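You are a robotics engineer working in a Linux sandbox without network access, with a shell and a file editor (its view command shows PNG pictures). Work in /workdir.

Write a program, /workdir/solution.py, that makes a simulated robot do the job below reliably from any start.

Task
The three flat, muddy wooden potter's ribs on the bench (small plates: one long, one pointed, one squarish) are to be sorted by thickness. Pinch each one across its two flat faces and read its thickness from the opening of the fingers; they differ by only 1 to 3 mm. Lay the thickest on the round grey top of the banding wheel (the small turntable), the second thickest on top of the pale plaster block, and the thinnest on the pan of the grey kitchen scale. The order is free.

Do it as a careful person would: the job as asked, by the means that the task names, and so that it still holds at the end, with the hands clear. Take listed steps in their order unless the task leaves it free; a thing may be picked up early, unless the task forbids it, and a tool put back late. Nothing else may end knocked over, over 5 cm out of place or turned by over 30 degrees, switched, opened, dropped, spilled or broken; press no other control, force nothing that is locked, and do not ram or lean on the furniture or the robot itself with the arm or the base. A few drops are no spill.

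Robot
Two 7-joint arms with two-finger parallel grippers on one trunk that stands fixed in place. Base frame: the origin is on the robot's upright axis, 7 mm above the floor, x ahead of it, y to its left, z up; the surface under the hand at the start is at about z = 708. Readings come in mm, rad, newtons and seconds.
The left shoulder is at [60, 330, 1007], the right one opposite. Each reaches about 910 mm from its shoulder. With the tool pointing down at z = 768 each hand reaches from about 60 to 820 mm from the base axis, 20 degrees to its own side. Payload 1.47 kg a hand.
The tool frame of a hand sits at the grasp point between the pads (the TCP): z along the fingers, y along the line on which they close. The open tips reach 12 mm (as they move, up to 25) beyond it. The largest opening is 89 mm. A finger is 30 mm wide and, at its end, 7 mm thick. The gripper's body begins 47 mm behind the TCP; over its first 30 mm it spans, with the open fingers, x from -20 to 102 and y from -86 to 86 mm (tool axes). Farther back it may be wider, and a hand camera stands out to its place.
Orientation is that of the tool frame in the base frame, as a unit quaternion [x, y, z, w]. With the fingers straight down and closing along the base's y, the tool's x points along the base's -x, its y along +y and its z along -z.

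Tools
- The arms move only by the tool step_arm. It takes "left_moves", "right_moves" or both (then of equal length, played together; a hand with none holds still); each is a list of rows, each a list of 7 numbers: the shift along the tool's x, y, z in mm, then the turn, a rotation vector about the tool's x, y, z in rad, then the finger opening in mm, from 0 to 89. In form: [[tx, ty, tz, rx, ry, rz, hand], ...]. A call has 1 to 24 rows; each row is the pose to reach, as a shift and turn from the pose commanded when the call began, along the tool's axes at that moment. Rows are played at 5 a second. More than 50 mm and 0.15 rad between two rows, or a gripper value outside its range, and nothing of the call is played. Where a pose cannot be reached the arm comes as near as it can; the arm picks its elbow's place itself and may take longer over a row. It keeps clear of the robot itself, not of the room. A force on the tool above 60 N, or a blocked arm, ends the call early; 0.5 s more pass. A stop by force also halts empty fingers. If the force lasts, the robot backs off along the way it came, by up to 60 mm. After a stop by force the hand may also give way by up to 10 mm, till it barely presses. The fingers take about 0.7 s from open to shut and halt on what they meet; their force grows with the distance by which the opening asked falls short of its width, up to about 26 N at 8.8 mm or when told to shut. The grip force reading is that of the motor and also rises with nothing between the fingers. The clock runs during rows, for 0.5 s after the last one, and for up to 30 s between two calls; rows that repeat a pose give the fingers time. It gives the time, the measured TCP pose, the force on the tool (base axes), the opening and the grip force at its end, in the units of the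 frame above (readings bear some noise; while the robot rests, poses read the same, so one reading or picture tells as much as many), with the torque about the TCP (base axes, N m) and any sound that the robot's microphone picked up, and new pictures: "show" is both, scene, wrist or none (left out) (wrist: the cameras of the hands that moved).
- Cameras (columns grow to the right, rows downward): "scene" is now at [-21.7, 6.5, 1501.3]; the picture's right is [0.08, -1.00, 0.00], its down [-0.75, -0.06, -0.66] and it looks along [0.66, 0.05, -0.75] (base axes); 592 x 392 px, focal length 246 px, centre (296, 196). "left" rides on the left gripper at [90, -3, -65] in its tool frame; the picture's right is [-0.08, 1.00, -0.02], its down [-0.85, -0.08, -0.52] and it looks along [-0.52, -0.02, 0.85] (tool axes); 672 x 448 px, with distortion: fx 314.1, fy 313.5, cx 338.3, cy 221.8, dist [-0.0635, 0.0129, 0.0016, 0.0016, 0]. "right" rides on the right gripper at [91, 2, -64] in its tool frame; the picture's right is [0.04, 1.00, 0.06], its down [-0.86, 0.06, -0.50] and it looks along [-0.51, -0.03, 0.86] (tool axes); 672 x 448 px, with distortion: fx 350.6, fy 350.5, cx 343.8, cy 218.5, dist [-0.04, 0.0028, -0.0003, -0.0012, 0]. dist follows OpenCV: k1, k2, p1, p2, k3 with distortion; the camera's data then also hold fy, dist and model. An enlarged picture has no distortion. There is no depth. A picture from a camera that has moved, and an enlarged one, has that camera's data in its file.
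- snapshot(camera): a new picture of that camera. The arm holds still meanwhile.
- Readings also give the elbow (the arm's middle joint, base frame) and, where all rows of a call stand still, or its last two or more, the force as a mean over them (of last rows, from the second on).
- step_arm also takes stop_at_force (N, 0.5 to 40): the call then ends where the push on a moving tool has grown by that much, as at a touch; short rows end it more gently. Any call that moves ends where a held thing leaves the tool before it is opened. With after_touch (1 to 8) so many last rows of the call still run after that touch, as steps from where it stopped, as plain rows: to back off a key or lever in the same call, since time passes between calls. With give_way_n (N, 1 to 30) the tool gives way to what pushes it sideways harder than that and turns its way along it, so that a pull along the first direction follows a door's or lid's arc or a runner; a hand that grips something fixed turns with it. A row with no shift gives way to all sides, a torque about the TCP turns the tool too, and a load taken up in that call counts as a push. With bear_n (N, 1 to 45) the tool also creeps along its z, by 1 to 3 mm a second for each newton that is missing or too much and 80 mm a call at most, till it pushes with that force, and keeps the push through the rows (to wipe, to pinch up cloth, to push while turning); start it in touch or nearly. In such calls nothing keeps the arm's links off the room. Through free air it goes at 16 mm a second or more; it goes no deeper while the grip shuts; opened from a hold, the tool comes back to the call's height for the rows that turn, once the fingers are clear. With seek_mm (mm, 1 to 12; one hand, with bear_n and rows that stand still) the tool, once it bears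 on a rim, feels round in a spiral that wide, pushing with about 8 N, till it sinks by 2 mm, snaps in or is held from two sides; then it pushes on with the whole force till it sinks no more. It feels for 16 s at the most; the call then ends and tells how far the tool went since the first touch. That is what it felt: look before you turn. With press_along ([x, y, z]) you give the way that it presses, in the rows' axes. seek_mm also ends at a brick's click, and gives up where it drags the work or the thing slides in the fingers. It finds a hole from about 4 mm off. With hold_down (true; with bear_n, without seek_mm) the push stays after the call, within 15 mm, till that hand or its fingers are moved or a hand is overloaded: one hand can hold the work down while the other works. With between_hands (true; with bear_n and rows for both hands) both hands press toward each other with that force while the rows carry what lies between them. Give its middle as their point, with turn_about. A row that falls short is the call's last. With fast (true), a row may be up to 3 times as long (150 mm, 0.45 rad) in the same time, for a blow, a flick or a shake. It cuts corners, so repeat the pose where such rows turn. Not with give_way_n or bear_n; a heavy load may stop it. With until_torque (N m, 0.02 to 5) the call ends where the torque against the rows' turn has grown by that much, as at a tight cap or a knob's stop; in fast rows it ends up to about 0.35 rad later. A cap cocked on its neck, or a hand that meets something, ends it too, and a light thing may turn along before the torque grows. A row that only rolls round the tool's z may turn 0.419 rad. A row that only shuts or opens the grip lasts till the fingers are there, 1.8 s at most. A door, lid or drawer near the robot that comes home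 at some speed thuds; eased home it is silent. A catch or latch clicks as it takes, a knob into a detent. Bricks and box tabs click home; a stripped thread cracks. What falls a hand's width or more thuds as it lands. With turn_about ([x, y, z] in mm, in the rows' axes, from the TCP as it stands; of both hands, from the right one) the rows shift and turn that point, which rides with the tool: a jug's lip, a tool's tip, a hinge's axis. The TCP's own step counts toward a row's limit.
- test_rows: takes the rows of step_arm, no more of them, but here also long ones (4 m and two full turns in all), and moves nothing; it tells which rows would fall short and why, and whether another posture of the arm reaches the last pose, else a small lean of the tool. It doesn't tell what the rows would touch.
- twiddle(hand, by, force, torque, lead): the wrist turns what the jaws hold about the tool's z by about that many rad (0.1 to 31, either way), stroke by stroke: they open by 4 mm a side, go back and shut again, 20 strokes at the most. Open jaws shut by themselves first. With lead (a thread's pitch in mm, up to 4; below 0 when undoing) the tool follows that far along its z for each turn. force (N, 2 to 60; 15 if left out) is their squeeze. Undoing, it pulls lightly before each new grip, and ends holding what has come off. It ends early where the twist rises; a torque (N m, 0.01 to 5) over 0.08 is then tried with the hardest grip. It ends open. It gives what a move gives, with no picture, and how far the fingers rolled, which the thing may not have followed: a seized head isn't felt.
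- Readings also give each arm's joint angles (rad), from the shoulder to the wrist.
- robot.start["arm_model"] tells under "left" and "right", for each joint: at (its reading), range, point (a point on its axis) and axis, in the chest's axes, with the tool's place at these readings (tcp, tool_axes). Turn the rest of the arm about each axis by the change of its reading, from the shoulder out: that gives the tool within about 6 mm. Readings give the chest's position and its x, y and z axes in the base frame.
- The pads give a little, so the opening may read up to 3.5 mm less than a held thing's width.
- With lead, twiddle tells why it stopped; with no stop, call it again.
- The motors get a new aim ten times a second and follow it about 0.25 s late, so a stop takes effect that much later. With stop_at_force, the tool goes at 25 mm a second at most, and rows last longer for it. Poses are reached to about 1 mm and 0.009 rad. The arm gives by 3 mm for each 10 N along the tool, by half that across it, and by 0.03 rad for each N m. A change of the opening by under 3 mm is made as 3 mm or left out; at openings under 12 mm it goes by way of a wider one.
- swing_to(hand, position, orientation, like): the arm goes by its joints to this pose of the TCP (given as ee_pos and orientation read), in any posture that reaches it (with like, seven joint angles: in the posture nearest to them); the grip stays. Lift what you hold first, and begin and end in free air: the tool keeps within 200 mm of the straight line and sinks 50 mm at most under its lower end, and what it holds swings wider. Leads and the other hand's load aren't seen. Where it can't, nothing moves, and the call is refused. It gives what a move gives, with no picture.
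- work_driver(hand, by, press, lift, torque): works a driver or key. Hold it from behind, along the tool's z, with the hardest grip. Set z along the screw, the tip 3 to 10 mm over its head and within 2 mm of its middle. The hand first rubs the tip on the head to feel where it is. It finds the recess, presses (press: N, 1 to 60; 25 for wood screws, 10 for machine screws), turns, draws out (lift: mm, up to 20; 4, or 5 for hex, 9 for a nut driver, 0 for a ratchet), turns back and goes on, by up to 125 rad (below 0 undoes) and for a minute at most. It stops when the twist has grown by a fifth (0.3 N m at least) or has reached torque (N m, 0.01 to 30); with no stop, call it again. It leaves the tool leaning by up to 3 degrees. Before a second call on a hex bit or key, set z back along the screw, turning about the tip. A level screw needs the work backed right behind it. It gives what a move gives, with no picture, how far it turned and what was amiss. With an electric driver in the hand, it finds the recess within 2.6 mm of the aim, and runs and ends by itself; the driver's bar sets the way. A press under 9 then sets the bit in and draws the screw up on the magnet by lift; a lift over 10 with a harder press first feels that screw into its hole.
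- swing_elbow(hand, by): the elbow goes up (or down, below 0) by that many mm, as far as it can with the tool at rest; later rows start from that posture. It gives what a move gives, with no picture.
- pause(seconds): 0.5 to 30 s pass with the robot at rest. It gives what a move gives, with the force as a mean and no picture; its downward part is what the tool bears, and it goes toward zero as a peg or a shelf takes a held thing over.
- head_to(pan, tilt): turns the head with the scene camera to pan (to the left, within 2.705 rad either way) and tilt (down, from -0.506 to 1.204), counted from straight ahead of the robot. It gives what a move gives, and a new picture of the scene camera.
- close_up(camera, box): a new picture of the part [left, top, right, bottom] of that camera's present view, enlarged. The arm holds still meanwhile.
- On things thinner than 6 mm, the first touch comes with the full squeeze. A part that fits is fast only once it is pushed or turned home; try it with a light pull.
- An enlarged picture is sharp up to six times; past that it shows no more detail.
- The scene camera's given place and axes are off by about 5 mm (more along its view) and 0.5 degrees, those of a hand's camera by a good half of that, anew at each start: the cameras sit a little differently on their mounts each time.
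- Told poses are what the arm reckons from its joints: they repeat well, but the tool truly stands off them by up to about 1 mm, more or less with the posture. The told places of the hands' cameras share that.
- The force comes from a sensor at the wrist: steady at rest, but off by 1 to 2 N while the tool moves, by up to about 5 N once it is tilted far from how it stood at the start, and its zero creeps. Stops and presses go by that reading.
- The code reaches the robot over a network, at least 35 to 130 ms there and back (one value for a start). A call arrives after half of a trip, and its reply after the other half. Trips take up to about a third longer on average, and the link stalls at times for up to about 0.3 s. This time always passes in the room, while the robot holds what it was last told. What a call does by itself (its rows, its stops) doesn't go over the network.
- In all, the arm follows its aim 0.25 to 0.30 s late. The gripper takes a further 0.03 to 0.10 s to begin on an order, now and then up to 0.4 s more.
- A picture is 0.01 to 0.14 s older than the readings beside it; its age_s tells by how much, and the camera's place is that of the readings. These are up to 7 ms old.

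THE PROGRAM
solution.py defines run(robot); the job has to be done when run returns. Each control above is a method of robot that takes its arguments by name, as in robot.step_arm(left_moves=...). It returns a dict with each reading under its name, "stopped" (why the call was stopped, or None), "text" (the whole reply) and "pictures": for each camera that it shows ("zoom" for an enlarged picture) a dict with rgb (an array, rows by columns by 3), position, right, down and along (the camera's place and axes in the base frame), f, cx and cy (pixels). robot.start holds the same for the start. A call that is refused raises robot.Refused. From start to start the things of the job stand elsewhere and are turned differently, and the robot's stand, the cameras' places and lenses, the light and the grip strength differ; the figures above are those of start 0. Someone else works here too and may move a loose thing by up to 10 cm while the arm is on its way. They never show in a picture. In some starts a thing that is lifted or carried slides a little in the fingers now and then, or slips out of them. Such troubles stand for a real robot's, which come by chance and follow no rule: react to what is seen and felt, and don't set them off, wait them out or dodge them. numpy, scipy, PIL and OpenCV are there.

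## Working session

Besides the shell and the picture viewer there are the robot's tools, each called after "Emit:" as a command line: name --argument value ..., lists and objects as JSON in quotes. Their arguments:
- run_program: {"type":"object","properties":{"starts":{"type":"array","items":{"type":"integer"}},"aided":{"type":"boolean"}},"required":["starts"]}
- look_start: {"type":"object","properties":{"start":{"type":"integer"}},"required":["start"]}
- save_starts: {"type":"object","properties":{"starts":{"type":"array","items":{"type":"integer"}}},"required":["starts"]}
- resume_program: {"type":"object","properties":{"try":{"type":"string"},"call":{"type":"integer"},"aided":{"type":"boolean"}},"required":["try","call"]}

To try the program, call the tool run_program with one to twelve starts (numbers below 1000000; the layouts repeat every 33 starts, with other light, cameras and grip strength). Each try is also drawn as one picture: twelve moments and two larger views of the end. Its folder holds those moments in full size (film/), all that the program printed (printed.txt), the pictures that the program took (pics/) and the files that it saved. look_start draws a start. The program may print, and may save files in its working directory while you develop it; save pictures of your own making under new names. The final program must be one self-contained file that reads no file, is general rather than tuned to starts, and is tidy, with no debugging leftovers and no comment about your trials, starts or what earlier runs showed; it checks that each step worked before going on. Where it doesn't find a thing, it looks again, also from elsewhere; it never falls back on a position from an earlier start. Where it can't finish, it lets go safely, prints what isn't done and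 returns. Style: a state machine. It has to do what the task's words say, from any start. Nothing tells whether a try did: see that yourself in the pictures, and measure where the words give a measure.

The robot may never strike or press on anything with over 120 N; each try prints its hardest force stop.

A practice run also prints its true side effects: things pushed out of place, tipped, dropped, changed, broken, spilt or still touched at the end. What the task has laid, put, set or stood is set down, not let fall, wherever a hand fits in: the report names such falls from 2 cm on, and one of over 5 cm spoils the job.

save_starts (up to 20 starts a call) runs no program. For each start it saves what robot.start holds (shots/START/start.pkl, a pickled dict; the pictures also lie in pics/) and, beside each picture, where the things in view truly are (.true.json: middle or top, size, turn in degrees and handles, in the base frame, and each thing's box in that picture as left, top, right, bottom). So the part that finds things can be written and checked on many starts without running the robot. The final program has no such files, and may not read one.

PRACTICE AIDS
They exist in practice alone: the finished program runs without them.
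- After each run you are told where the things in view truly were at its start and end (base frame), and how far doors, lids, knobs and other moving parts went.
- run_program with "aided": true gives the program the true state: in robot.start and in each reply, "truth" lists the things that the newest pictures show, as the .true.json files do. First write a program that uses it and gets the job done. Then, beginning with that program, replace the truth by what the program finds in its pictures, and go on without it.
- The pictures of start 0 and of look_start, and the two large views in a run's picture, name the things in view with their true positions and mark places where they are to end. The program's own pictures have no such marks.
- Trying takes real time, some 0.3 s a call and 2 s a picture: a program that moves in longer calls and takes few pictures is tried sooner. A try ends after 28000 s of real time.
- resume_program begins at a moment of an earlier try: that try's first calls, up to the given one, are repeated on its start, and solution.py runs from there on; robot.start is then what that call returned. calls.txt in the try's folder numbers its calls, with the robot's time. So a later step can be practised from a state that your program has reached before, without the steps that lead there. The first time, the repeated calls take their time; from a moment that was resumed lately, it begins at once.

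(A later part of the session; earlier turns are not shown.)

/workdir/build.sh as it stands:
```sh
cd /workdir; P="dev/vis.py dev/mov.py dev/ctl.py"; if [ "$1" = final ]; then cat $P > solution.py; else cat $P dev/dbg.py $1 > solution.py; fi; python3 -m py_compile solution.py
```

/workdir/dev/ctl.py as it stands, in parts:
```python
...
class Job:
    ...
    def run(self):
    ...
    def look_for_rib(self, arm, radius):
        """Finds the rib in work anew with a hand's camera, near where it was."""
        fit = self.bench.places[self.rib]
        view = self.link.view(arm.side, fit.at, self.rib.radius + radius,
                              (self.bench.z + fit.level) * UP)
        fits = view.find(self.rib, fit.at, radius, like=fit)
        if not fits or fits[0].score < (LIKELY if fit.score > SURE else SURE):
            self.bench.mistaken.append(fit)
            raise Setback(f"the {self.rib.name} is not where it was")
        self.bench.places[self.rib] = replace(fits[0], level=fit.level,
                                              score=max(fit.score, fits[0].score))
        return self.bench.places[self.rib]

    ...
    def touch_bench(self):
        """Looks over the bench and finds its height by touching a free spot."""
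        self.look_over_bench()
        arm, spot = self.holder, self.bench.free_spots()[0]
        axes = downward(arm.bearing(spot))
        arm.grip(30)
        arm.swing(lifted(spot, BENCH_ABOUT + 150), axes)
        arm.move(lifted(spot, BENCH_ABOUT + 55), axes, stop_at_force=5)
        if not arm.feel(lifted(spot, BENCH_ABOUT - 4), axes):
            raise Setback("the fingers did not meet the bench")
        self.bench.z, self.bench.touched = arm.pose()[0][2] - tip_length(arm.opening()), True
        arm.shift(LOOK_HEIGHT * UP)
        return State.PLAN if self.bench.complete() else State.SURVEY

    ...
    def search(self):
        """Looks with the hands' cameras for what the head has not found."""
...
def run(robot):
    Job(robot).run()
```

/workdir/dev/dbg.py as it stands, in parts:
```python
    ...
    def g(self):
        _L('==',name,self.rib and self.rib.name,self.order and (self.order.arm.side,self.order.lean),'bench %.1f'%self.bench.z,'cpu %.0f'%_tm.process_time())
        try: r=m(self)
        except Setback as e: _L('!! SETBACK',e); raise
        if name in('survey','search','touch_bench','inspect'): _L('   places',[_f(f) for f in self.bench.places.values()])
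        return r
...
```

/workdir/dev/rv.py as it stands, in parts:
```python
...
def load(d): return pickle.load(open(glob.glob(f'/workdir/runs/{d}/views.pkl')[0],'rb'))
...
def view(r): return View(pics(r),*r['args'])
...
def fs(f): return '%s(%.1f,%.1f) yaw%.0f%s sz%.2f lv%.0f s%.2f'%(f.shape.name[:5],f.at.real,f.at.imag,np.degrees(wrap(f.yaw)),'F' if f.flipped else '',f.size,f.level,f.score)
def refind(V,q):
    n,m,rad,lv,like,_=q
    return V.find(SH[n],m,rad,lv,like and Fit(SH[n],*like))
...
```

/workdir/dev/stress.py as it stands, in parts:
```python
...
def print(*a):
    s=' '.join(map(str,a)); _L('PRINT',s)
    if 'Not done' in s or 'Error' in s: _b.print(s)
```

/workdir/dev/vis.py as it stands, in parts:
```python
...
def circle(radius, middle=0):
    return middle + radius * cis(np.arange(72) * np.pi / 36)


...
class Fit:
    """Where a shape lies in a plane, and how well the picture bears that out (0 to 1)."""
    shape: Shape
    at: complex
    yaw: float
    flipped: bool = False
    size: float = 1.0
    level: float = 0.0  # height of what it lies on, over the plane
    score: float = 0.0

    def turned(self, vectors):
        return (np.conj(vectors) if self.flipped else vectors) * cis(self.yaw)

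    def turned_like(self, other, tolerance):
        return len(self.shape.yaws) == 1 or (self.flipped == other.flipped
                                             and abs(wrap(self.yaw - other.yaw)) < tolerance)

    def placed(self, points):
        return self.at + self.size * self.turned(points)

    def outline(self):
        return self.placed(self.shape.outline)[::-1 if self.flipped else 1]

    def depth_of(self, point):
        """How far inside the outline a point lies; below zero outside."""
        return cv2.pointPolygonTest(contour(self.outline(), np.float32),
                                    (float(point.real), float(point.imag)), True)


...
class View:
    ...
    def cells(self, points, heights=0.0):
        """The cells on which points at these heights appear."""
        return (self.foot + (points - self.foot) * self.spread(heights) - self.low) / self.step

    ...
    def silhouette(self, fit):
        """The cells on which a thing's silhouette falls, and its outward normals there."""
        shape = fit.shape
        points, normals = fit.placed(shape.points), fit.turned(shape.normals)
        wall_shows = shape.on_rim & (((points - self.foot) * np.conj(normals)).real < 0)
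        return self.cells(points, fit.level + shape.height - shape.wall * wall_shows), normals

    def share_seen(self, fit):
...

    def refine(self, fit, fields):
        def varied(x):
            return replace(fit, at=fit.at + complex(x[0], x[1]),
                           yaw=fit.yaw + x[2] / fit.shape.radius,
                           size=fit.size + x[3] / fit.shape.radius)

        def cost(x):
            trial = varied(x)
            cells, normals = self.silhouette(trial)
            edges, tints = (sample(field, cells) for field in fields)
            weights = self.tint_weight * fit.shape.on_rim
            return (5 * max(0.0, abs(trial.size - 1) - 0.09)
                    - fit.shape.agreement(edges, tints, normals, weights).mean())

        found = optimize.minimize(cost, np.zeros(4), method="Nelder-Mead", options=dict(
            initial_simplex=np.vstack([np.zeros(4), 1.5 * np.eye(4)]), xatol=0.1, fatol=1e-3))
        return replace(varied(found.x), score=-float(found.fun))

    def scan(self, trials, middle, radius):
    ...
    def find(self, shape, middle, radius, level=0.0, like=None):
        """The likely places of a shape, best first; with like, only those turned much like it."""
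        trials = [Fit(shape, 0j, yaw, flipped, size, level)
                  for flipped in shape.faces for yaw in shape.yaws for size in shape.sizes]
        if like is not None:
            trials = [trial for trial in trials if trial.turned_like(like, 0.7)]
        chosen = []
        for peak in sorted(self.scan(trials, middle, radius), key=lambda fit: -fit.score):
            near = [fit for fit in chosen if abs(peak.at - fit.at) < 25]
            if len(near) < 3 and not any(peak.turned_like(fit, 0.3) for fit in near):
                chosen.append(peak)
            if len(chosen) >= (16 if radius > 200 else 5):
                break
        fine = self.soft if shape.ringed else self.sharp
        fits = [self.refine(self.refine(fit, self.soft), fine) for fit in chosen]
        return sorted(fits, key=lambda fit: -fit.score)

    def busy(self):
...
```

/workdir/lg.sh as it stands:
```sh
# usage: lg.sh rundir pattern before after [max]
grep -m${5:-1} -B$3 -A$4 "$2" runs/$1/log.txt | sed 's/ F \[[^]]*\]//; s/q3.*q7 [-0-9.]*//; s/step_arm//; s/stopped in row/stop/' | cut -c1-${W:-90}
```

Emit:
run_program --starts '[0,3,10,18]' --aided true

```text
start 0: the program crashed; ended at 0 s after 0 calls; force stops 0; side effects: none; picture: runs/011_start0/film.png
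truly, at the start (base frame, mm): long wooden rib middle [430.0, 351.0, 712.0], turned -147.0 degrees; banding wheel top [773.0, 221.0, 789.0], turned -73.0 degrees; pointed wooden rib middle [367.0, 208.0, 711.0], turned 128.0 degrees; plaster block middle [401.0, -246.0, 725.0], turned -170.0 degrees; square wooden rib middle [406.0, 21.0, 710.0], turned 43.0 degrees; kitchen scale pan top [701.0, -34.0, 726.0], turned -73.0 degrees; calliper leg middle [563.0, 271.0, 716.0], turned to 0.0 degrees (shut 0.0, open 70.0); lid callipers middle [607.0, 262.0, 711.0], turned -80.0 degrees; middle-sized clay ball middle [658.0, 440.0, 739.0]; banding wheel top middle [773.0, 221.0, 780.0], turned to -0.0 degrees (shut 0.0, open 360.0); kitchen scale tare button middle [618.0, -117.0, 727.0], slid to -0.0 (shut 0.0, open 2.0); small clay ball middle [776.0, 416.0, 736.0]; banding wheel middle [773.0, 221.0, 733.0], turned -73.0 degrees
truly, at the end (base frame, mm): long wooden rib middle [430.0, 351.0, 712.0], turned -147.0 degrees; banding wheel top [773.0, 221.0, 789.0], turned -73.0 degrees; pointed wooden rib middle [367.0, 208.0, 711.0], turned 128.0 degrees; plaster block middle [401.0, -246.0, 725.0], turned -170.0 degrees; square wooden rib middle [406.0, 21.0, 710.0], turned 43.0 degrees; kitchen scale pan top [701.0, -34.0, 726.0], turned -73.0 degrees; calliper leg middle [563.0, 271.0, 716.0], turned to 0.0 degrees (shut 0.0, open 70.0); lid callipers middle [607.0, 262.0, 711.0], turned -80.0 degrees; middle-sized clay ball middle [658.0, 440.0, 739.0]; banding wheel top middle [773.0, 221.0, 780.0], turned to -0.0 degrees (shut 0.0, open 360.0); kitchen scale tare button middle [618.0, -117.0, 727.0], slid to -0.0 (shut 0.0, open 2.0); small clay ball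 middle [776.0, 416.0, 736.0]; banding wheel middle [773.0, 221.0, 733.0], turned -73.0 degrees
truly, parts that move: calliper leg turns from 0 (shut) to 70 (open) degrees: 0 at the start, 0 to 0 on the way, 0 at the end; banding wheel top turns from 0 (shut) to 360 (open) degrees: -0 at the start, -0 to -0 on the way, -0 at the end; kitchen scale tare button slides from 0 (shut) to 2 (open) mm: -0 at the start, -0 to -0 on the way, -0 at the end
Traceback (most recent call last):
  File "solution.py", line 1263, in run
    try: _run(robot)
         ~~~~^^^^^^^
  File "solution.py", line 1219, in run
    Job(robot).run()
    ~~~~~~~~~~~~~~^^
  File "solution.py", line 760, in run
    state = getattr(self, state.name.lower())()
  File "solution.py", line 1254, in g
    _L('==',name,self.rib and self.rib.name,self.order and (self.order.arm.side,self.order.lean),'bench %.1f'%self.bench.z,'cpu %.0f'%_tm.process_time())
    ~~^^^^^^^^^^^^^^^^^^^^^^^^^^^^^^^^^^^^^^^^^^^^^^^^^^^^^^^^^^^^^^^^^^^^^^^^^^^^^^^^^^^^^^^^^^^^^^^^^^^^^^^^^^^^^^^^^^^^^^^^^^^^^^^^^^^^^^^^^^^^^^^^^^^
  File "solution.py", line 1225, in _L
    def _L(*a): print(*a,file=_LOG,flush=True)
                ~~~~~^^^^^^^^^^^^^^^^^^^^^^^^^
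TypeError: print() got an unexpected keyword argument 'file'

During handling of the above exception, another exception occurred:

Traceback (most recent call last):
  File "solution.py", line 1264, in run
    except BaseException: print(_tb.format_exc()[-700:])
                          ~~~~~^^^^^^^^^^^^^^^^^^^^^^^^^
  File "solution.py", line 1294, in print
    s=' '.join(map(str,a)); _L('PRINT',s)
                            ~~^^^^^^^^^^^
  File "solution.py", line 1225, in _L
    def _L(*a): print(*a,file=_LOG,flush=True)
                ~~~~~^^^^^^^^^^^^^^^^^^^^^^^^^
TypeError: print() got an unexpected keyword argument 'file'

start 3: the program crashed; ended at 0 s after 0 calls; force stops 0; side effects: none; picture: runs/011_start3/film.png
truly, at the start (base frame, mm): long wooden rib middle [413.0, 395.0, 710.0], turned -120.0 degrees; banding wheel top [709.0, 190.0, 787.0], turned -91.0 degrees; pointed wooden rib middle [329.0, 245.0, 709.0], turned 97.0 degrees; plaster block middle [630.0, -215.0, 723.0], turned -59.0 degrees; square wooden rib middle [300.0, 94.0, 709.0], turned 12.0 degrees; kitchen scale pan top [653.0, -15.0, 724.0], turned -67.0 degrees; middle-sized clay ball middle [580.0, 411.0, 737.0]; kitchen scale tare button middle [579.0, -106.0, 726.0], slid to -0.0 (shut 0.0, open 2.0); calliper leg middle [489.0, 261.0, 715.0], turned to 0.0 degrees (shut 0.0, open 70.0); lid callipers middle [521.0, 231.0, 709.0], turned -111.0 degrees; kitchen scale middle [637.0, -22.0, 715.0], turned -67.0 degrees; small clay ball middle [700.0, 396.0, 734.0]; muddy round sponge middle [516.0, 634.0, 718.0]; banding wheel top middle [709.0, 190.0, 779.0], turned to -0.0 degrees (shut 0.0, open 360.0); small clay lump middle [635.0, 600.0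, 720.0]; dry clay scrap middle [631.0, 625.0, 712.0], turned -112.0 degrees
truly, at the end (base frame, mm): long wooden rib middle [413.0, 395.0, 710.0], turned -120.0 degrees; banding wheel top [709.0, 190.0, 787.0], turned -91.0 degrees; pointed wooden rib middle [329.0, 245.0, 709.0], turned 97.0 degrees; plaster block middle [630.0, -215.0, 723.0], turned -59.0 degrees; square wooden rib middle [300.0, 94.0, 709.0], turned 12.0 degrees; kitchen scale pan top [653.0, -15.0, 724.0], turned -67.0 degrees; middle-sized clay ball middle [580.0, 411.0, 737.0]; kitchen scale tare button middle [579.0, -106.0, 726.0], slid to -0.0 (shut 0.0, open 2.0); calliper leg middle [489.0, 261.0, 715.0], turned to 0.0 degrees (shut 0.0, open 70.0); lid callipers middle [521.0, 231.0, 709.0], turned -111.0 degrees; kitchen scale middle [637.0, -22.0, 715.0], turned -67.0 degrees; small clay ball middle [700.0, 396.0, 734.0]; muddy round sponge middle [516.0, 634.0, 718.0]; banding wheel top middle [709.0, 190.0, 779.0], turned to -0.0 degrees (shut 0.0, open 360.0); small clay lump middle [635.0, 600.0, 720.0]; dry clay scrap middle [631.0, 625.0, 712.0], turned -112.0 degrees
truly, parts that move: kitchen scale tare button slides from 0 (shut) to 2 (open) mm: -0 at the start, -0 to -0 on the way, -0 at the end; calliper leg turns from 0 (shut) to 70 (open) degrees: 0 at the start, 0 to 0 on the way, 0 at the end; banding wheel top turns from 0 (shut) to 360 (open) degrees: -0 at the start, -0 to -0 on the way, -0 at the end
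Traceback (most recent call last):
  File "solution.py", line 1263, in run
    try: _run(robot)
         ~~~~^^^^^^^
  File "solution.py", line 1219, in run
    Job(robot).run()
    ~~~~~~~~~~~~~~^^
  File "solution.py", line 760, in run
    state = getattr(self, state.name.lower())()
  File "solution.py", line 1254, in g
    _L('==',name,self.rib and self.rib.name,self.order and (self.order.arm.side,self.order.lean),'bench %.1f'%self.bench.z,'cpu %.0f'%_tm.process_time())
    ~~^^^^^^^^^^^^^^^^^^^^^^^^^^^^^^^^^^^^^^^^^^^^^^^^^^^^^^^^^^^^^^^^^^^^^^^^^^^^^^^^^^^^^^^^^^^^^^^^^^^^^^^^^^^^^^^^^^^^^^^^^^^^^^^^^^^^^^^^^^^^^^^^^^^
  File "solution.py", line 1225, in _L
    def _L(*a): print(*a,file=_LOG,flush=True)
                ~~~~~^^^^^^^^^^^^^^^^^^^^^^^^^
TypeError: print() got an unexpected keyword argument 'file'

During handling of the above exception, another exception occurred:

Traceback (most recent call last):
  File "solution.py", line 1264, in run
    except BaseException: print(_tb.format_exc()[-700:])
                          ~~~~~^^^^^^^^^^^^^^^^^^^^^^^^^
  File "solution.py", line 1294, in print
    s=' '.join(map(str,a)); _L('PRINT',s)
                            ~~^^^^^^^^^^^
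  File "solution.py", line 1225, in _L
    def _L(*a): print(*a,file=_LOG,flush=True)
                ~~~~~^^^^^^^^^^^^^^^^^^^^^^^^^
TypeError: print() got an unexpected keyword argument 'file'

start 10: the program crashed; ended at 0 s after 0 calls; force stops 0; side effects: none; picture: runs/011_start10/film.png
truly, at the start (base frame, mm): long wooden rib middle [479.0, 107.0, 713.0], turned -119.0 degrees; banding wheel top [742.0, 142.0, 790.0], turned -92.0 degrees; pointed wooden rib middle [383.0, 11.0, 712.0], turned -95.0 degrees; plaster block middle [313.0, -192.0, 726.0], turned -26.0 degrees; square wooden rib middle [299.0, -57.0, 712.0], turned -66.0 degrees; kitchen scale pan top [673.0, -229.0, 727.0], turned -87.0 degrees; kitchen scale tare button middle [571.0, -289.0, 729.0], slid to -0.0 (shut 0.0, open 2.0); kitchen scale middle [655.0, -230.0, 718.0], turned -87.0 degrees; red glaze brush middle [618.0, -377.0, 716.0], turned 11.0 degrees; calliper leg middle [554.0, 0.0, 718.0], turned to 0.0 degrees (shut 0.0, open 70.0); middle-sized clay ball middle [630.0, 370.0, 740.0]; lid callipers middle [567.0, -42.0, 712.0], turned -140.0 degrees; banding wheel top middle [742.0, 142.0, 782.0], turned to -0.0 degrees (shut 0.0, open 360.0); black slip brush middle [622.0, -438.0, 716.0], turned 5.0 degrees; banding wheel middle [742.0, 142.0, 734.0], turned -92.0 degrees; small clay ball middle [747.0, 342.0, 737.0]
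truly, at the end (base frame, mm): long wooden rib middle [479.0, 107.0, 713.0], turned -119.0 degrees; banding wheel top [742.0, 142.0, 790.0], turned -92.0 degrees; pointed wooden rib middle [383.0, 11.0, 712.0], turned -95.0 degrees; plaster block middle [313.0, -192.0, 726.0], turned -26.0 degrees; square wooden rib middle [299.0, -57.0, 712.0], turned -66.0 degrees; kitchen scale pan top [673.0, -229.0, 727.0], turned -87.0 degrees; kitchen scale tare button middle [571.0, -289.0, 729.0], slid to -0.0 (shut 0.0, open 2.0); kitchen scale middle [655.0, -230.0, 718.0], turned -87.0 degrees; red glaze brush middle [618.0, -377.0, 716.0], turned 11.0 degrees; calliper leg middle [554.0, 0.0, 718.0], turned to 0.0 degrees (shut 0.0, open 70.0); middle-sized clay ball middle [630.0, 370.0, 740.0]; lid callipers middle [567.0, -42.0, 712.0], turned -140.0 degrees; banding wheel top middle [742.0, 142.0, 782.0], turned to -0.0 degrees (shut 0.0, open 360.0); black slip brush middle [622.0, -438.0, 716.0], turned 5.0 degrees; banding wheel middle [742.0, 142.0, 734.0], turned -92.0 degrees; small clay ball middle [747.0, 342.0, 737.0]
truly, parts that move: kitchen scale tare button slides from 0 (shut) to 2 (open) mm: -0 at the start, -0 to -0 on the way, -0 at the end; calliper leg turns from 0 (shut) to 70 (open) degrees: 0 at the start, 0 to 0 on the way, 0 at the end; banding wheel top turns from 0 (shut) to 360 (open) degrees: -0 at the start, -0 to -0 on the way, -0 at the end
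Traceback (most recent call last):
  File "solution.py", line 1263, in run
    try: _run(robot)
         ~~~~^^^^^^^
  File "solution.py", line 1219, in run
    Job(robot).run()
    ~~~~~~~~~~~~~~^^
  File "solution.py", line 760, in run
    state = getattr(self, state.name.lower())()
  File "solution.py", line 1254, in g
    _L('==',name,self.rib and self.rib.name,self.order and (self.order.arm.side,self.order.lean),'bench %.1f'%self.bench.z,'cpu %.0f'%_tm.process_time())
    ~~^^^^^^^^^^^^^^^^^^^^^^^^^^^^^^^^^^^^^^^^^^^^^^^^^^^^^^^^^^^^^^^^^^^^^^^^^^^^^^^^^^^^^^^^^^^^^^^^^^^^^^^^^^^^^^^^^^^^^^^^^^^^^^^^^^^^^^^^^^^^^^^^^^^
  File "solution.py", line 1225, in _L
    def _L(*a): print(*a,file=_LOG,flush=True)
                ~~~~~^^^^^^^^^^^^^^^^^^^^^^^^^
TypeError: print() got an unexpected keyword argument 'file'

During handling of the above exception, another exception occurred:

Traceback (most recent call last):
  File "solution.py", line 1264, in run
    except BaseException: print(_tb.format_exc()[-700:])
                          ~~~~~^^^^^^^^^^^^^^^^^^^^^^^^^
  File "solution.py", line 1294, in print
    s=' '.join(map(str,a)); _L('PRINT',s)
                            ~~^^^^^^^^^^^
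  File "solution.py", line 1225, in _L
    def _L(*a): print(*a,file=_LOG,flush=True)
                ~~~~~^^^^^^^^^^^^^^^^^^^^^^^^^
TypeError: print() got an unexpected keyword argument 'file'

start 18: the program crashed; ended at 0 s after 0 calls; force stops 0; side effects: none; picture: runs/011_start18/film.png
truly, at the start (base frame, mm): long wooden rib middle [460.0, 189.0, 715.0], turned -137.0 degrees; banding wheel top [804.0, 94.0, 792.0], turned -77.0 degrees; pointed wooden rib middle [388.0, 39.0, 714.0], turned -148.0 degrees; plaster block middle [431.0, -358.0, 728.0], turned 99.0 degrees; square wooden rib middle [386.0, -97.0, 714.0], turned 11.0 degrees; kitchen scale pan top [719.0, -267.0, 729.0], turned -99.0 degrees; kitchen scale tare button middle [608.0, -306.0, 730.0], slid to -0.0 (shut 0.0, open 2.0); calliper leg middle [603.0, -85.0, 719.0], turned to 0.0 degrees (shut 0.0, open 70.0); lid callipers middle [642.0, -65.0, 714.0], turned -40.0 degrees; banding wheel top middle [804.0, 94.0, 784.0], turned to -0.0 degrees (shut 0.0, open 360.0); kitchen scale middle [701.0, -264.0, 720.0], turned -99.0 degrees; red glaze brush middle [673.0, -428.0, 718.0], turned -14.0 degrees; middle-sized clay ball middle [703.0, 316.0, 742.0]; black slip brush middle [659.0, -491.0, 718.0], turned 2.0 degrees; banding wheel middle [804.0, 94.0, 736.0], turned -77.0 degrees
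truly, at the end (base frame, mm): long wooden rib middle [460.0, 189.0, 715.0], turned -137.0 degrees; banding wheel top [804.0, 94.0, 792.0], turned -77.0 degrees; pointed wooden rib middle [388.0, 39.0, 714.0], turned -148.0 degrees; plaster block middle [431.0, -358.0, 728.0], turned 99.0 degrees; square wooden rib middle [386.0, -97.0, 714.0], turned 11.0 degrees; kitchen scale pan top [719.0, -267.0, 729.0], turned -99.0 degrees; kitchen scale tare button middle [608.0, -306.0, 730.0], slid to -0.0 (shut 0.0, open 2.0); calliper leg middle [603.0, -85.0, 719.0], turned to 0.0 degrees (shut 0.0, open 70.0); lid callipers middle [642.0, -65.0, 714.0], turned -40.0 degrees; banding wheel top middle [804.0, 94.0, 784.0], turned to -0.0 degrees (shut 0.0, open 360.0); kitchen scale middle [701.0, -264.0, 720.0], turned -99.0 degrees; red glaze brush middle [673.0, -428.0, 718.0], turned -14.0 degrees; middle-sized clay ball middle [703.0, 316.0, 742.0]; black slip brush middle [659.0, -491.0, 718.0], turned 2.0 degrees; banding wheel middle [804.0, 94.0, 736.0], turned -77.0 degrees
truly, parts that move: kitchen scale tare button slides from 0 (shut) to 2 (open) mm: -0 at the start, -0 to -0 on the way, -0 at the end; calliper leg turns from 0 (shut) to 70 (open) degrees: 0 at the start, 0 to 0 on the way, 0 at the end; banding wheel top turns from 0 (shut) to 360 (open) degrees: -0 at the start, -0 to -0 on the way, -0 at the end
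Traceback (most recent call last):
  File "solution.py", line 1263, in run
    try: _run(robot)
         ~~~~^^^^^^^
  File "solution.py", line 1219, in run
    Job(robot).run()
    ~~~~~~~~~~~~~~^^
  File "solution.py", line 760, in run
    state = getattr(self, state.name.lower())()
  File "solution.py", line 1254, in g
    _L('==',name,self.rib and self.rib.name,self.order and (self.order.arm.side,self.order.lean),'bench %.1f'%self.bench.z,'cpu %.0f'%_tm.process_time())
    ~~^^^^^^^^^^^^^^^^^^^^^^^^^^^^^^^^^^^^^^^^^^^^^^^^^^^^^^^^^^^^^^^^^^^^^^^^^^^^^^^^^^^^^^^^^^^^^^^^^^^^^^^^^^^^^^^^^^^^^^^^^^^^^^^^^^^^^^^^^^^^^^^^^^^
  File "solution.py", line 1225, in _L
    def _L(*a): print(*a,file=_LOG,flush=True)
                ~~~~~^^^^^^^^^^^^^^^^^^^^^^^^^
TypeError: print() got an unexpected keyword argument 'file'

During handling of the above exception, another exception occurred:

Traceback (most recent call last):
  File "solution.py", line 1264, in run
    except BaseException: print(_tb.format_exc()[-700:])
                          ~~~~~^^^^^^^^^^^^^^^^^^^^^^^^^
  File "solution.py", line 1294, in print
    s=' '.join(map(str,a)); _L('PRINT',s)
                            ~~^^^^^^^^^^^
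  File "solution.py", line 1225, in _L
    def _L(*a): print(*a,file=_LOG,flush=True)
                ~~~~~^^^^^^^^^^^^^^^^^^^^^^^^^
TypeError: print() got an unexpected keyword argument 'file'
```

```bash
cd /workdir && cat > st.py <<'EOF'
# compact story of runs: python3 st.py 011
import sys,glob,re
for d in sorted(glob.glob(f'runs/{sys.argv[1]}*')):
    out=[]
    for n,l in enumerate(open(d+'/log.txt'),1):
        m=re.match(r"== (pick|drag) (\w)\w+ rib \('(\w)\w+', ([\d.]+)",l)
        if m: out.append('%s-%s:%s%s'%m.groups())
        elif l.startswith('== search'): out.append('SEARCH')
        elif l.startswith('== put_down'): out.append('put')
        elif l.startswith('!!'):
            t=l[11:].strip().replace('the ','').replace('is not where it was','gone').replace('fingers did not ','no ')
            if 'held thing left' in t: t='SLIP'
            out.append(('\n  ' if 'TEST' in t else '')+'[%d %s]'%(n,t[:44]))
    print(d,' '.join(out))
EOF
python3 st.py 011
```

```text
runs/011_start0 
runs/011_start10 
runs/011_start18 
runs/011_start3 
```

```bash
cd /workdir && sed -i 's/^def _L(\*a): print(\*a,file=_LOG,flush=True)/def _L(*a): _LOG.write(" ".join(map(str,a))+"\\n"); _LOG.flush()/' dev/dbg.py && sh build.sh dev/stress.py && wc -l dev/vis.py dev/mov.py dev/ctl.py
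```

```text
  299 dev/vis.py
  286 dev/mov.py
  634 dev/ctl.py
 1219 total
```

Emit:
run_program --starts '[10]' --aided true

```text
start 10: the program ran to its end; ended at 1291 s after 745 calls; force stops 0; side effects: pointed rib tipped; picture: runs/012_start10/film.png
truly, at the start (base frame, mm): long wooden rib middle [479.0, 107.0, 713.0], turned -119.0 degrees; banding wheel top [742.0, 142.0, 790.0], turned -92.0 degrees; pointed wooden rib middle [383.0, 11.0, 712.0], turned -95.0 degrees; plaster block middle [313.0, -192.0, 726.0], turned -26.0 degrees; square wooden rib middle [299.0, -57.0, 712.0], turned -66.0 degrees; kitchen scale pan top [673.0, -229.0, 727.0], turned -87.0 degrees; kitchen scale tare button middle [571.0, -289.0, 729.0], slid to -0.0 (shut 0.0, open 2.0); kitchen scale middle [655.0, -230.0, 718.0], turned -87.0 degrees; red glaze brush middle [618.0, -377.0, 716.0], turned 11.0 degrees; calliper leg middle [554.0, 0.0, 718.0], turned to 0.0 degrees (shut 0.0, open 70.0); middle-sized clay ball middle [630.0, 370.0, 740.0]; lid callipers middle [567.0, -42.0, 712.0], turned -140.0 degrees; banding wheel top middle [742.0, 142.0, 782.0], turned to -0.0 degrees (shut 0.0, open 360.0); black slip brush middle [622.0, -438.0, 716.0], turned 5.0 degrees; banding wheel middle [742.0, 142.0, 734.0], turned -92.0 degrees; small clay ball middle [747.0, 342.0, 737.0]
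truly, at the end (base frame, mm): long wooden rib middle [744.0, 143.0, 794.0], turned 144.0 degrees; banding wheel top [742.0, 142.0, 790.0], turned -92.0 degrees; pointed wooden rib middle [318.0, -192.0, 746.0], turned -156.0 degrees; plaster block middle [313.0, -193.0, 726.0], turned -26.0 degrees; square wooden rib middle [677.0, -230.0, 730.0], turned 30.0 degrees; kitchen scale pan top [673.0, -229.0, 727.0], turned -87.0 degrees; wet clay dab middle [560.0, 670.0, 722.0]; muddy round sponge middle [591.0, 599.0, 721.0]
truly, parts that move: kitchen scale tare button slides from 0 (shut) to 2 (open) mm: -0 at the start, -0 to -0 on the way, -0 at the end; calliper leg turns from 0 (shut) to 70 (open) degrees: 0 at the start, 0 to 0.2 on the way, 0.2 at the end; banding wheel top turns from 0 (shut) to 360 (open) degrees: -0 at the start, -0.2 to 0.5 on the way, 0.5 at the end; top bench drawer slides from 0 (shut) to 360 (open) mm: 0 at the start, 0 to 0 on the way, 0 at the end; middle bench drawer slides from 0 (shut) to 360 (open) mm: 0 at the start, 0 to 0 on the way, 0 at the end; left cupboard door turns from 0 (shut) to 100 (open) degrees: 0 at the start, 0 to 0 on the way, 0 at the end
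```

```bash
cd /workdir && python3 st.py 012
```

```text
runs/012_start10 pick-l:l0.1 pick-l:l0.1 [86 long rib gone] pick-p:r0.0 pick-p:r0.0 [171 no get down beside pointed rib] pick-s:r0.0 [204 squarish rib gone] SEARCH pick-l:l0.2 [253 long rib does not lie still] pick-p:r0.0 drag-p:r0.0 drag-p:r0.0 pick-s:r0.0 drag-s:r0.0 pick-s:r0.0 drag-s:r0.0 [553 squarish rib gone] SEARCH pick-s:l0.45 [595 squarish rib gone] pick-l:l0.2 [636 long rib does not lie still] pick-p:r0.0 pick-p:r0.0 drag-s:r0.0 [768 squarish rib gone] SEARCH drag-l:l0.0 drag-s:r0.0 [847 squarish rib gone] SEARCH pick-l:l0.2 pick-l:l0.1 pick-l:r0.2 put pick-l:l0.1 pick-s:r0.0 pick-s:r0.0 [1143 squarish rib gone] SEARCH pick-s:r0.0 [1191 squarish rib gone] SEARCH pick-s:r0.0 [1241 squarish rib gone] SEARCH drag-s:l0.0 pick-s:r0.0 [1341 squarish rib sits askew in fingers] put pick-s:r0.0 [1392 squarish rib gone] SEARCH pick-s:r0.0 [1450 squarish rib sits askew in fingers] put drag-s:l0.0 pick-s:r0.0
```

```bash
cd /workdir; grep -nE "PRINT TEST|SETBACK|== (drag|pick|search)|TRUE|places" runs/012_start10/log.txt | python3 -c "
import sys,re
last={}
for l in sys.stdin:
    n,l=l.split(':',1); l=l.strip()
    if l.startswith('TRUE'): last[l[5:7]]=l[5:].replace('.0','')
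    elif l.startswith('places'): pl=l
    elif l.startswith('=='):
        w=l.split(); k=w[2][:2]
        m=re.search(r\"'(%s[^']*)'\"%k,pl)
        print(n,' '.join(w[1:3]+w[4:6]),'|',last.get(k),'|',m and m.group(1))
    else: print(n,'   ',l[:70])
"
```

```text
31 pick long ('left', 0.1) | long w [479, 107, 713] -119 0 | long (479.0,112.1) yaw-119 sz1.03 lv0 s0.85
79 pick long ('left', 0.1) | long w [581, 112, 713] 149 0 | long (579.5,114.5) yaw150 sz1.03 lv0 s0.85
86     !! SETBACK the long rib is not where it was
112 pick pointed ('right', 0.0) | pointe [383, 11, 712] -95 0 | point(382.2,16.3) yaw-95 sz1.05 lv0 s0.85
162 pick pointed ('right', 0.0) | pointe [312, -93, 717] 132 173 | point(315.4,-90.5) yaw132F sz1.06 lv0 s0.84
171     !! SETBACK the fingers did not get down beside the pointed rib
201 pick squarish ('right', 0.0) | square [299, -57, 712] -66 0 | squar(300.6,-49.0) yaw-65 sz1.00 lv0 s0.66
204     !! SETBACK the squarish rib is not where it was
226 search squarish ('right', 0.0) | square [299, -57, 712] -66 0 | None
241 pick long ('left', 0.2) | long w [592, 200, 713] 139 0 | long (589.8,202.3) yaw140 sz1.03 lv0 s0.84
253     !! SETBACK the long rib does not lie still
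282 pick pointed ('right', 0.0) | pointe [312, -94, 717] 131 172 | point(315.3,-91.7) yaw132F sz1.05 lv0 s0.83
338 drag pointed ('right', 0.0) | pointe [293, -113, 712] 121 180 | point(294.7,-110.0) yaw122F sz1.06 lv0 s0.81
375 drag pointed ('right', 0.0) | pointe [336, -112, 712] 121 180 | point(337.9,-108.9) yaw122F sz1.05 lv0 s0.78
411 pick squarish ('right', 0.0) | square [301, -52, 712] -58 0 | squar(302.0,-44.3) yaw-57 sz1.00 lv0 s0.89
461 drag squarish ('right', 0.0) | square [511, -160, 712] -102 0 | squar(514.4,-150.8) yaw-102 sz1.01 lv0 s0.80
497 pick squarish ('right', 0.0) | square [479, -188, 712] -102 0 | squar(482.1,-178.6) yaw-102 sz1.00 lv0 s0.86
550 drag squarish ('right', 0.0) | square [571, -123, 723] 47 17 | squar(569.5,-117.6) yaw52 sz1.03 lv0 s0.61
553     !! SETBACK the squarish rib is not where it was
575 search squarish ('right', 0.0) | square [571, -123, 723] 47 17 | None
591 pick squarish ('left', 0.45) | square [571, -123, 723] 47 17 | squar(628.8,362.3) yaw-2 sz0.95 lv0 s0.55
595     !! SETBACK the squarish rib is not where it was
624 pick long ('left', 0.2) | long w [592, 200, 713] 139 0 | long (589.8,202.3) yaw140 sz1.03 lv0 s0.84
636     !! SETBACK the long rib does not lie still
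666 pick pointed ('right', 0.0) | pointe [378, -97, 712] 121 180 | point(378.7,-93.7) yaw122F sz1.05 lv0 s0.84
718 pick pointed ('right', 0.0) | pointe [383, -91, 712] -5 180 | point(381.7,-86.7) yaw-4F sz1.03 lv0 s0.86
765 drag squarish ('right', 0.0) | square [571, -123, 723] 47 17 | squar(570.1,-117.2) yaw52 sz1.04 lv0 s0.60
768     !! SETBACK the squarish rib is not where it was
792 search squarish ('right', 0.0) | square [571, -123, 723] 47 17 | None
807 drag long ('left', 0.0) | long w [592, 200, 713] 139 0 | long (589.8,202.3) yaw140 sz1.04 lv0 s0.83
844 drag squarish ('right', 0.0) | square [571, -123, 723] 47 17 | squar(570.0,-117.3) yaw52 sz1.04 lv0 s0.60
847     !! SETBACK the squarish rib is not where it was
871 search squarish ('right', 0.0) | square [571, -123, 723] 47 17 | None
886 pick long ('left', 0.2) | long w [551, 213, 713] 139 0 | long (549.0,214.1) yaw140 sz1.04 lv0 s0.82
939 pick long ('left', 0.1) | long w [607, 278, 713] -136 0 | long (606.5,283.1) yaw-135 sz1.03 lv0 s0.82
993 pick long ('right', 0.2) | long w [606, -109, 717] -162 10 | long (610.1,-104.0) yaw-161 sz1.01 lv0 s0.69
1033 pick long ('left', 0.1) | long w [421, 46, 713] 25 0 | long (610.1,-104.0) yaw-161 sz1.01 lv0 s0.69
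1081 pick squarish ('right', 0.0) | square [560, -97, 716] 29 7 | squar(557.1,-89.3) yaw29 sz1.00 lv0 s0.68
1140 pick squarish ('right', 0.0) | square [551, -4, 720] -139 17 | squar(553.8,2.6) yaw-138 sz1.02 lv0 s0.68
1143     !! SETBACK the squarish rib is not where it was
1170 search squarish ('right', 0.0) | square [551, -4, 720] -139 17 | None
1185 pick squarish ('right', 0.0) | square [551, -4, 720] -139 17 | squar(555.0,1.4) yaw-139 sz1.01 lv0 s0.78
1191     !! SETBACK the squarish rib is not where it was
1219 search squarish ('right', 0.0) | square [551, -4, 720] -139 17 | None
1235 pick squarish ('right', 0.0) | square [551, -4, 720] -139 17 | squar(555.1,2.1) yaw-139 sz1.01 lv0 s0.78
1241     !! SETBACK the squarish rib is not where it was
1269 search squarish ('right', 0.0) | square [551, -4, 720] -139 17 | None
1285 drag squarish ('left', 0.0) | square [551, -4, 720] -139 17 | squar(554.9,2.0) yaw-139 sz1.01 lv0 s0.79
1327 pick squarish ('right', 0.0) | square [531, 38, 720] -139 17 | squar(534.1,44.2) yaw-139 sz1.02 lv0 s0.69
1341     !! SETBACK the squarish rib sits askew in the fingers
1389 pick squarish ('right', 0.0) | square [532, 40, 720] -140 17 | squar(540.6,47.3) yaw-141 sz0.93 lv0 s0.62
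1392     !! SETBACK the squarish rib is not where it was
1419 search squarish ('right', 0.0) | square [532, 40, 720] -140 17 | None
1435 pick squarish ('right', 0.0) | square [532, 40, 720] -140 17 | squar(536.5,45.3) yaw-140 sz0.99 lv0 s0.81
1450     !! SETBACK the squarish rib sits askew in the fingers
1501 drag squarish ('left', 0.0) | square [361, 32, 712] 71 0 | squar(354.7,32.8) yaw72 sz1.00 lv0 s0.88
1542 pick squarish ('right', 0.0) | square [369, 76, 712] 71 0 | squar(362.9,76.2) yaw72 sz1.00 lv0 s0.89
```

```bash
cd /workdir && sed -n '241,253p' runs/012_start10/log.txt | grep find; for n in 553 1143 1191 1392; do sed -n "$((n-5)),${n}p" runs/012_start10/log.txt | grep "find.* r[36]0 "; done; cd dev; python3 - <<'EOF'
import re,subprocess
L=open('/workdir/runs/012_start10/log.txt').read().split('\n')
v=[re.search(r'find v(\d+)',L[n-2]).group(1) for n in (253,553,1143,1191)]
subprocess.run(['python3','rv.py']+[f'012_start10:{i}' for i in v])
EOF
```

```text
    find v24 r60 long (588.7,202.7) yaw139 sz1.05 lv0 s0.88 next 0.38 
    find v25 r30 long (573.1,207.4) yaw139 sz0.98 lv0 s0.62 next 0.42 
    find v26 r30 long (588.1,203.0) yaw139 sz1.06 lv0 s0.89 next 0.33 
    find v27 r30 long (574.0,208.4) yaw138 sz1.02 lv0 s0.58 next 0.42 
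    find v54 r60 squar(562.1,-126.1) yaw47 sz1.03 lv0 s0.65 next 0.33 
    find v115 r60 squar(558.8,-2.7) yaw-138 sz0.98 lv0 s0.63 next 0.33 
    find v119 r60 squar(558.3,-2.5) yaw-138 sz0.98 lv0 s0.62 next 0.33 
    find v120 r30 squar(562.7,0.6) yaw-138 sz1.00 lv0 s0.42 next 0.23 
    find v137 r60 squar(536.1,39.8) yaw-140 sz0.99 lv0 s0.67 next 0.32 
```

View /workdir/a.png

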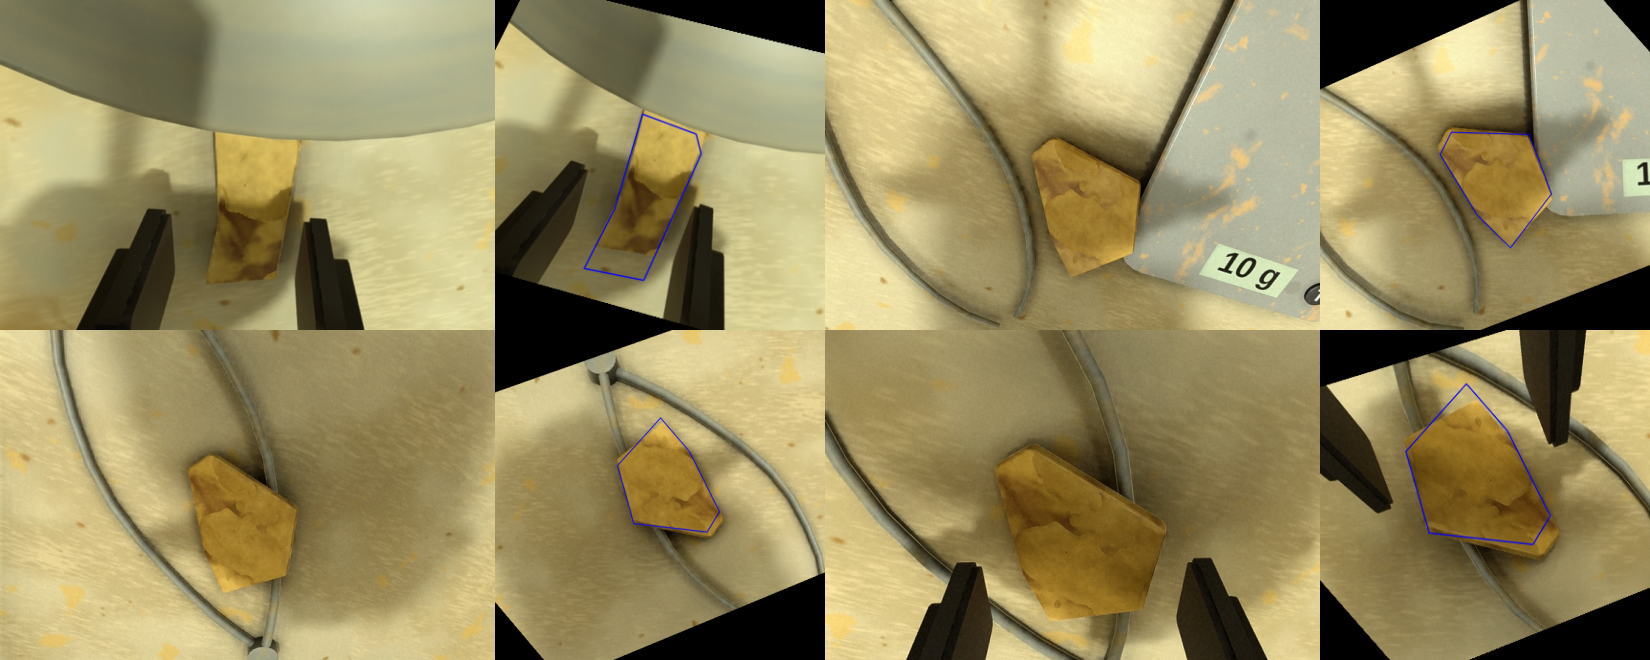

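```bash
cd /workdir && python3 - <<'EOF'
def sub(s,a,b):
    assert s.count(a)==1,(s.count(a),a)
    return s.replace(a,b)
v=open('dev/vis.py').read()
v=sub(v,'''    score: float = 0.0

''','''    score: float = 0.0
    slope: complex = 0j  # points uphill, if it leans on something

''')
v=sub(v,'''    def placed(self, points):
        return self.at + self.size * self.turned(points)
''','''    def rises(self, points):
        return (self.turned(points) * np.conj(self.slope)).real

    def placed(self, points):
        return self.at + self.size * self.turned(points) - self.rises(points) * self.slope / 2
''')
v=sub(v,'''        return self.cells(points, fit.level + shape.height - shape.wall * wall_shows), normals
''','''        rises = fit.rises(shape.points)
        heights = fit.level + shape.height - shape.wall * wall_shows + rises - rises.min()
        return self.cells(points, heights), normals
''')
v=sub(v,'''    def refine(self, fit, fields):
        def varied(x):
            return replace(fit, at=fit.at + complex(x[0], x[1]),
                           yaw=fit.yaw + x[2] / fit.shape.radius,
                           size=fit.size + x[3] / fit.shape.radius)
''','''    def improve(self, fit, fields):
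        def varied(x):
            turn, growth, *slope = x[2:] / fit.shape.radius
            return replace(fit, at=fit.at + complex(*x[:2]), yaw=fit.yaw + turn,
                           size=fit.size + growth, slope=fit.slope + 3 * complex(*slope))
''')
v=sub(v,'''            return (5 * max(0.0, abs(trial.size - 1) - 0.09)
''','''            return (5 * max(0.0, abs(trial.size - 1) - 0.09, abs(trial.slope) - 0.6)
''')
v=sub(v,'''        found = optimize.minimize(cost, np.zeros(4), method="Nelder-Mead", options=dict(
            initial_simplex=np.vstack([np.zeros(4), 1.5 * np.eye(4)]), xatol=0.1, fatol=1e-3))
        return replace(varied(found.x), score=-float(found.fun))
''','''        count = 6 if fit.slope else 4
        simplex = 1.5 * np.eye(count + 1, count, -1)
        found = optimize.minimize(cost, simplex[0], method="Nelder-Mead",
                                  options=dict(initial_simplex=simplex, xatol=0.1, fatol=1e-3))
        return replace(varied(found.x), score=-float(found.fun))

    def refine(self, fit):
        """The best fit near a given one."""
        return self.improve(self.improve(fit, self.soft),
                            self.soft if fit.shape.ringed else self.sharp)

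    def leaning(self, fit):
        """The best fit near a given one for a thing that leans on something."""
        return max((self.refine(replace(fit, slope=slope)) for slope in circle(0.3)[::12]),
                   key=lambda trial: trial.score)
''')
v=sub(v,'''        fine = self.soft if shape.ringed else self.sharp
        fits = [self.refine(self.refine(fit, self.soft), fine) for fit in chosen]
        return sorted(fits, key=lambda fit: -fit.score)
''','''        return sorted(map(self.refine, chosen), key=lambda fit: -fit.score)
''')
open('dev/vis.py','w').write(v)
EOF
cd dev; cat > t7.py <<'EOF'
from rv import *
import time
for d in ['012_start10','010_start7','010_start20','010_start21','009_start2','009_start5']:
  for i,r in enumerate(load(d)):
    if len(r['finds'])==1 and 'rib' in r['finds'][0][0] and r['finds'][0][1]!=0 and (not r['finds'][0][5] or r['finds'][0][5][0][5]<.75):
        V=view(r); F=refind(V,r['finds'][0])
        if not F: continue
        t=time.time(); g=V.leaning(F[0])
        print(d[-2:],i,fs(F[0]),'->',fs(g)[5:],'tilt %.0f'%np.degrees(np.arcsin(abs(g.slope))),'%.1fs'%(time.time()-t))
EOF
python3 t7.py
```

```text
10 8 long (613.1,118.1) yaw160 sz1.02 lv0 s0.26 -> (616.3,119.3) yaw158 sz0.91 lv0 s0.43 tilt 37 0.1s
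10 16 point(314.1,-93.1) yaw133F sz1.05 lv0 s0.64 -> (315.4,-92.0) yaw133F sz1.07 lv0 s0.74 tilt 11 0.1s
10 17 point(313.4,-93.3) yaw133F sz1.04 lv0 s0.65 -> (315.0,-93.0) yaw133F sz1.01 lv0 s0.75 tilt 8 0.1s
10 20 squar(300.7,-51.5) yaw-66 sz1.00 lv0 s0.63 -> (300.2,-48.1) yaw-65 sz0.98 lv0 s0.68 tilt 7 0.1s
10 25 long (573.1,207.4) yaw139 sz0.98 lv0 s0.62 -> (575.1,207.2) yaw140 sz0.96 lv0 s0.65 tilt 8 0.1s
10 27 long (574.0,208.4) yaw138 sz1.02 lv0 s0.58 -> (577.2,206.4) yaw140 sz0.96 lv0 s0.67 tilt 3 0.2s
10 30 point(314.0,-94.8) yaw132F sz1.05 lv0 s0.67 -> (315.5,-93.9) yaw132F sz1.07 lv0 s0.74 tilt 10 0.1s
10 31 point(312.9,-94.8) yaw132F sz1.04 lv0 s0.65 -> (314.4,-94.7) yaw132F sz1.02 lv0 s0.77 tilt 7 0.1s
10 54 squar(562.1,-126.1) yaw47 sz1.03 lv0 s0.65 -> (566.8,-122.1) yaw48 sz1.01 lv0 s0.83 tilt 16 0.2s
10 58 squar(631.5,365.5) yaw43 sz1.09 lv0 s0.34 -> (634.1,363.4) yaw45 sz1.09 lv0 s0.39 tilt 35 0.1s
10 62 long (578.8,206.2) yaw138 sz1.02 lv0 s0.61 -> (582.3,204.2) yaw140 sz0.92 lv0 s0.79 tilt 9 0.2s
10 64 long (576.7,206.3) yaw140 sz0.98 lv0 s0.64 -> (582.6,204.8) yaw140 sz0.94 lv0 s0.69 tilt 17 0.1s
10 79 squar(562.4,-126.0) yaw47 sz1.03 lv0 s0.63 -> (567.1,-122.0) yaw48 sz1.01 lv0 s0.83 tilt 16 0.1s
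10 86 squar(562.2,-125.7) yaw46 sz1.03 lv0 s0.65 -> (567.0,-121.6) yaw48 sz1.00 lv0 s0.83 tilt 16 0.2s
10 100 long (610.5,-110.0) yaw-162 sz1.05 lv0 s0.69 -> (609.4,-111.1) yaw-163 sz1.05 lv0 s0.76 tilt 13 0.1s
10 101 long (610.6,-109.5) yaw-161 sz1.02 lv0 s0.72 -> (609.8,-110.5) yaw-162 sz1.01 lv0 s0.81 tilt 12 0.1s
10 111 squar(558.5,-94.8) yaw29 sz1.01 lv0 s0.65 -> (554.7,-95.9) yaw28 sz0.98 lv0 s0.87 tilt 8 0.1s
10 115 squar(558.8,-2.7) yaw-138 sz0.98 lv0 s0.63 -> (555.3,-5.3) yaw-139 sz0.99 lv0 s0.88 tilt 16 0.1s
10 119 squar(558.3,-2.5) yaw-138 sz0.98 lv0 s0.62 -> (554.9,-5.2) yaw-139 sz1.00 lv0 s0.87 tilt 16 0.1s
10 120 squar(562.7,0.6) yaw-138 sz1.00 lv0 s0.42 -> (555.1,-5.1) yaw-139 sz0.98 lv0 s0.88 tilt 15 0.2s
10 124 squar(558.1,-2.9) yaw-139 sz0.98 lv0 s0.63 -> (555.2,-5.4) yaw-139 sz0.99 lv0 s0.87 tilt 16 0.1s
10 125 squar(561.5,0.5) yaw-137 sz1.00 lv0 s0.43 -> (554.9,-5.0) yaw-139 sz0.97 lv0 s0.87 tilt 15 0.2s
10 129 squar(552.6,2.8) yaw-138 sz1.05 lv0 s0.72 -> (554.4,1.8) yaw-137 sz1.02 lv0 s0.89 tilt 13 0.1s
10 132 squar(536.2,38.6) yaw-139 sz0.99 lv0 s0.67 -> (538.2,39.3) yaw-138 sz1.00 lv0 s0.85 tilt 16 0.1s
10 133 squar(535.3,38.8) yaw-139 sz1.00 lv0 s0.57 -> (538.2,38.9) yaw-138 sz0.98 lv0 s0.86 tilt 15 0.1s
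10 137 squar(536.1,39.8) yaw-140 sz0.99 lv0 s0.67 -> (538.5,40.4) yaw-139 sz1.00 lv0 s0.86 tilt 16 0.1s
10 141 squar(539.9,41.6) yaw-139 sz0.98 lv0 s0.64 -> (536.1,38.7) yaw-140 sz1.00 lv0 s0.90 tilt 17 0.1s
10 142 squar(536.8,42.0) yaw-139 sz1.03 lv0 s0.52 -> (535.5,38.6) yaw-140 sz0.97 lv0 s0.89 tilt 16 0.2s
t7 6 point(388.6,275.2) yaw159 sz1.01 lv0 s0.25 -> (391.0,275.2) yaw159 sz0.91 lv0 s0.27 tilt 9 0.1s
20 1 long (338.2,391.0) yaw-112 sz0.91 lv0 s0.40 -> (341.6,393.7) yaw-109 sz0.91 lv0 s0.45 tilt 32 0.1s
21 2 long (447.5,288.7) yaw177 sz0.92 lv0 s0.20 -> (447.3,286.4) yaw175 sz0.91 lv0 s0.29 tilt 31 0.1s
t2 2 long (499.6,209.2) yaw111 sz0.96 lv0 s0.32 -> (500.9,208.9) yaw111 sz0.94 lv0 s0.33 tilt 5 0.1s
t5 2 long (511.3,213.4) yaw32 sz1.07 lv0 s0.20 -> (512.6,210.2) yaw32 sz1.09 lv0 s0.22 tilt 22 0.1s
```

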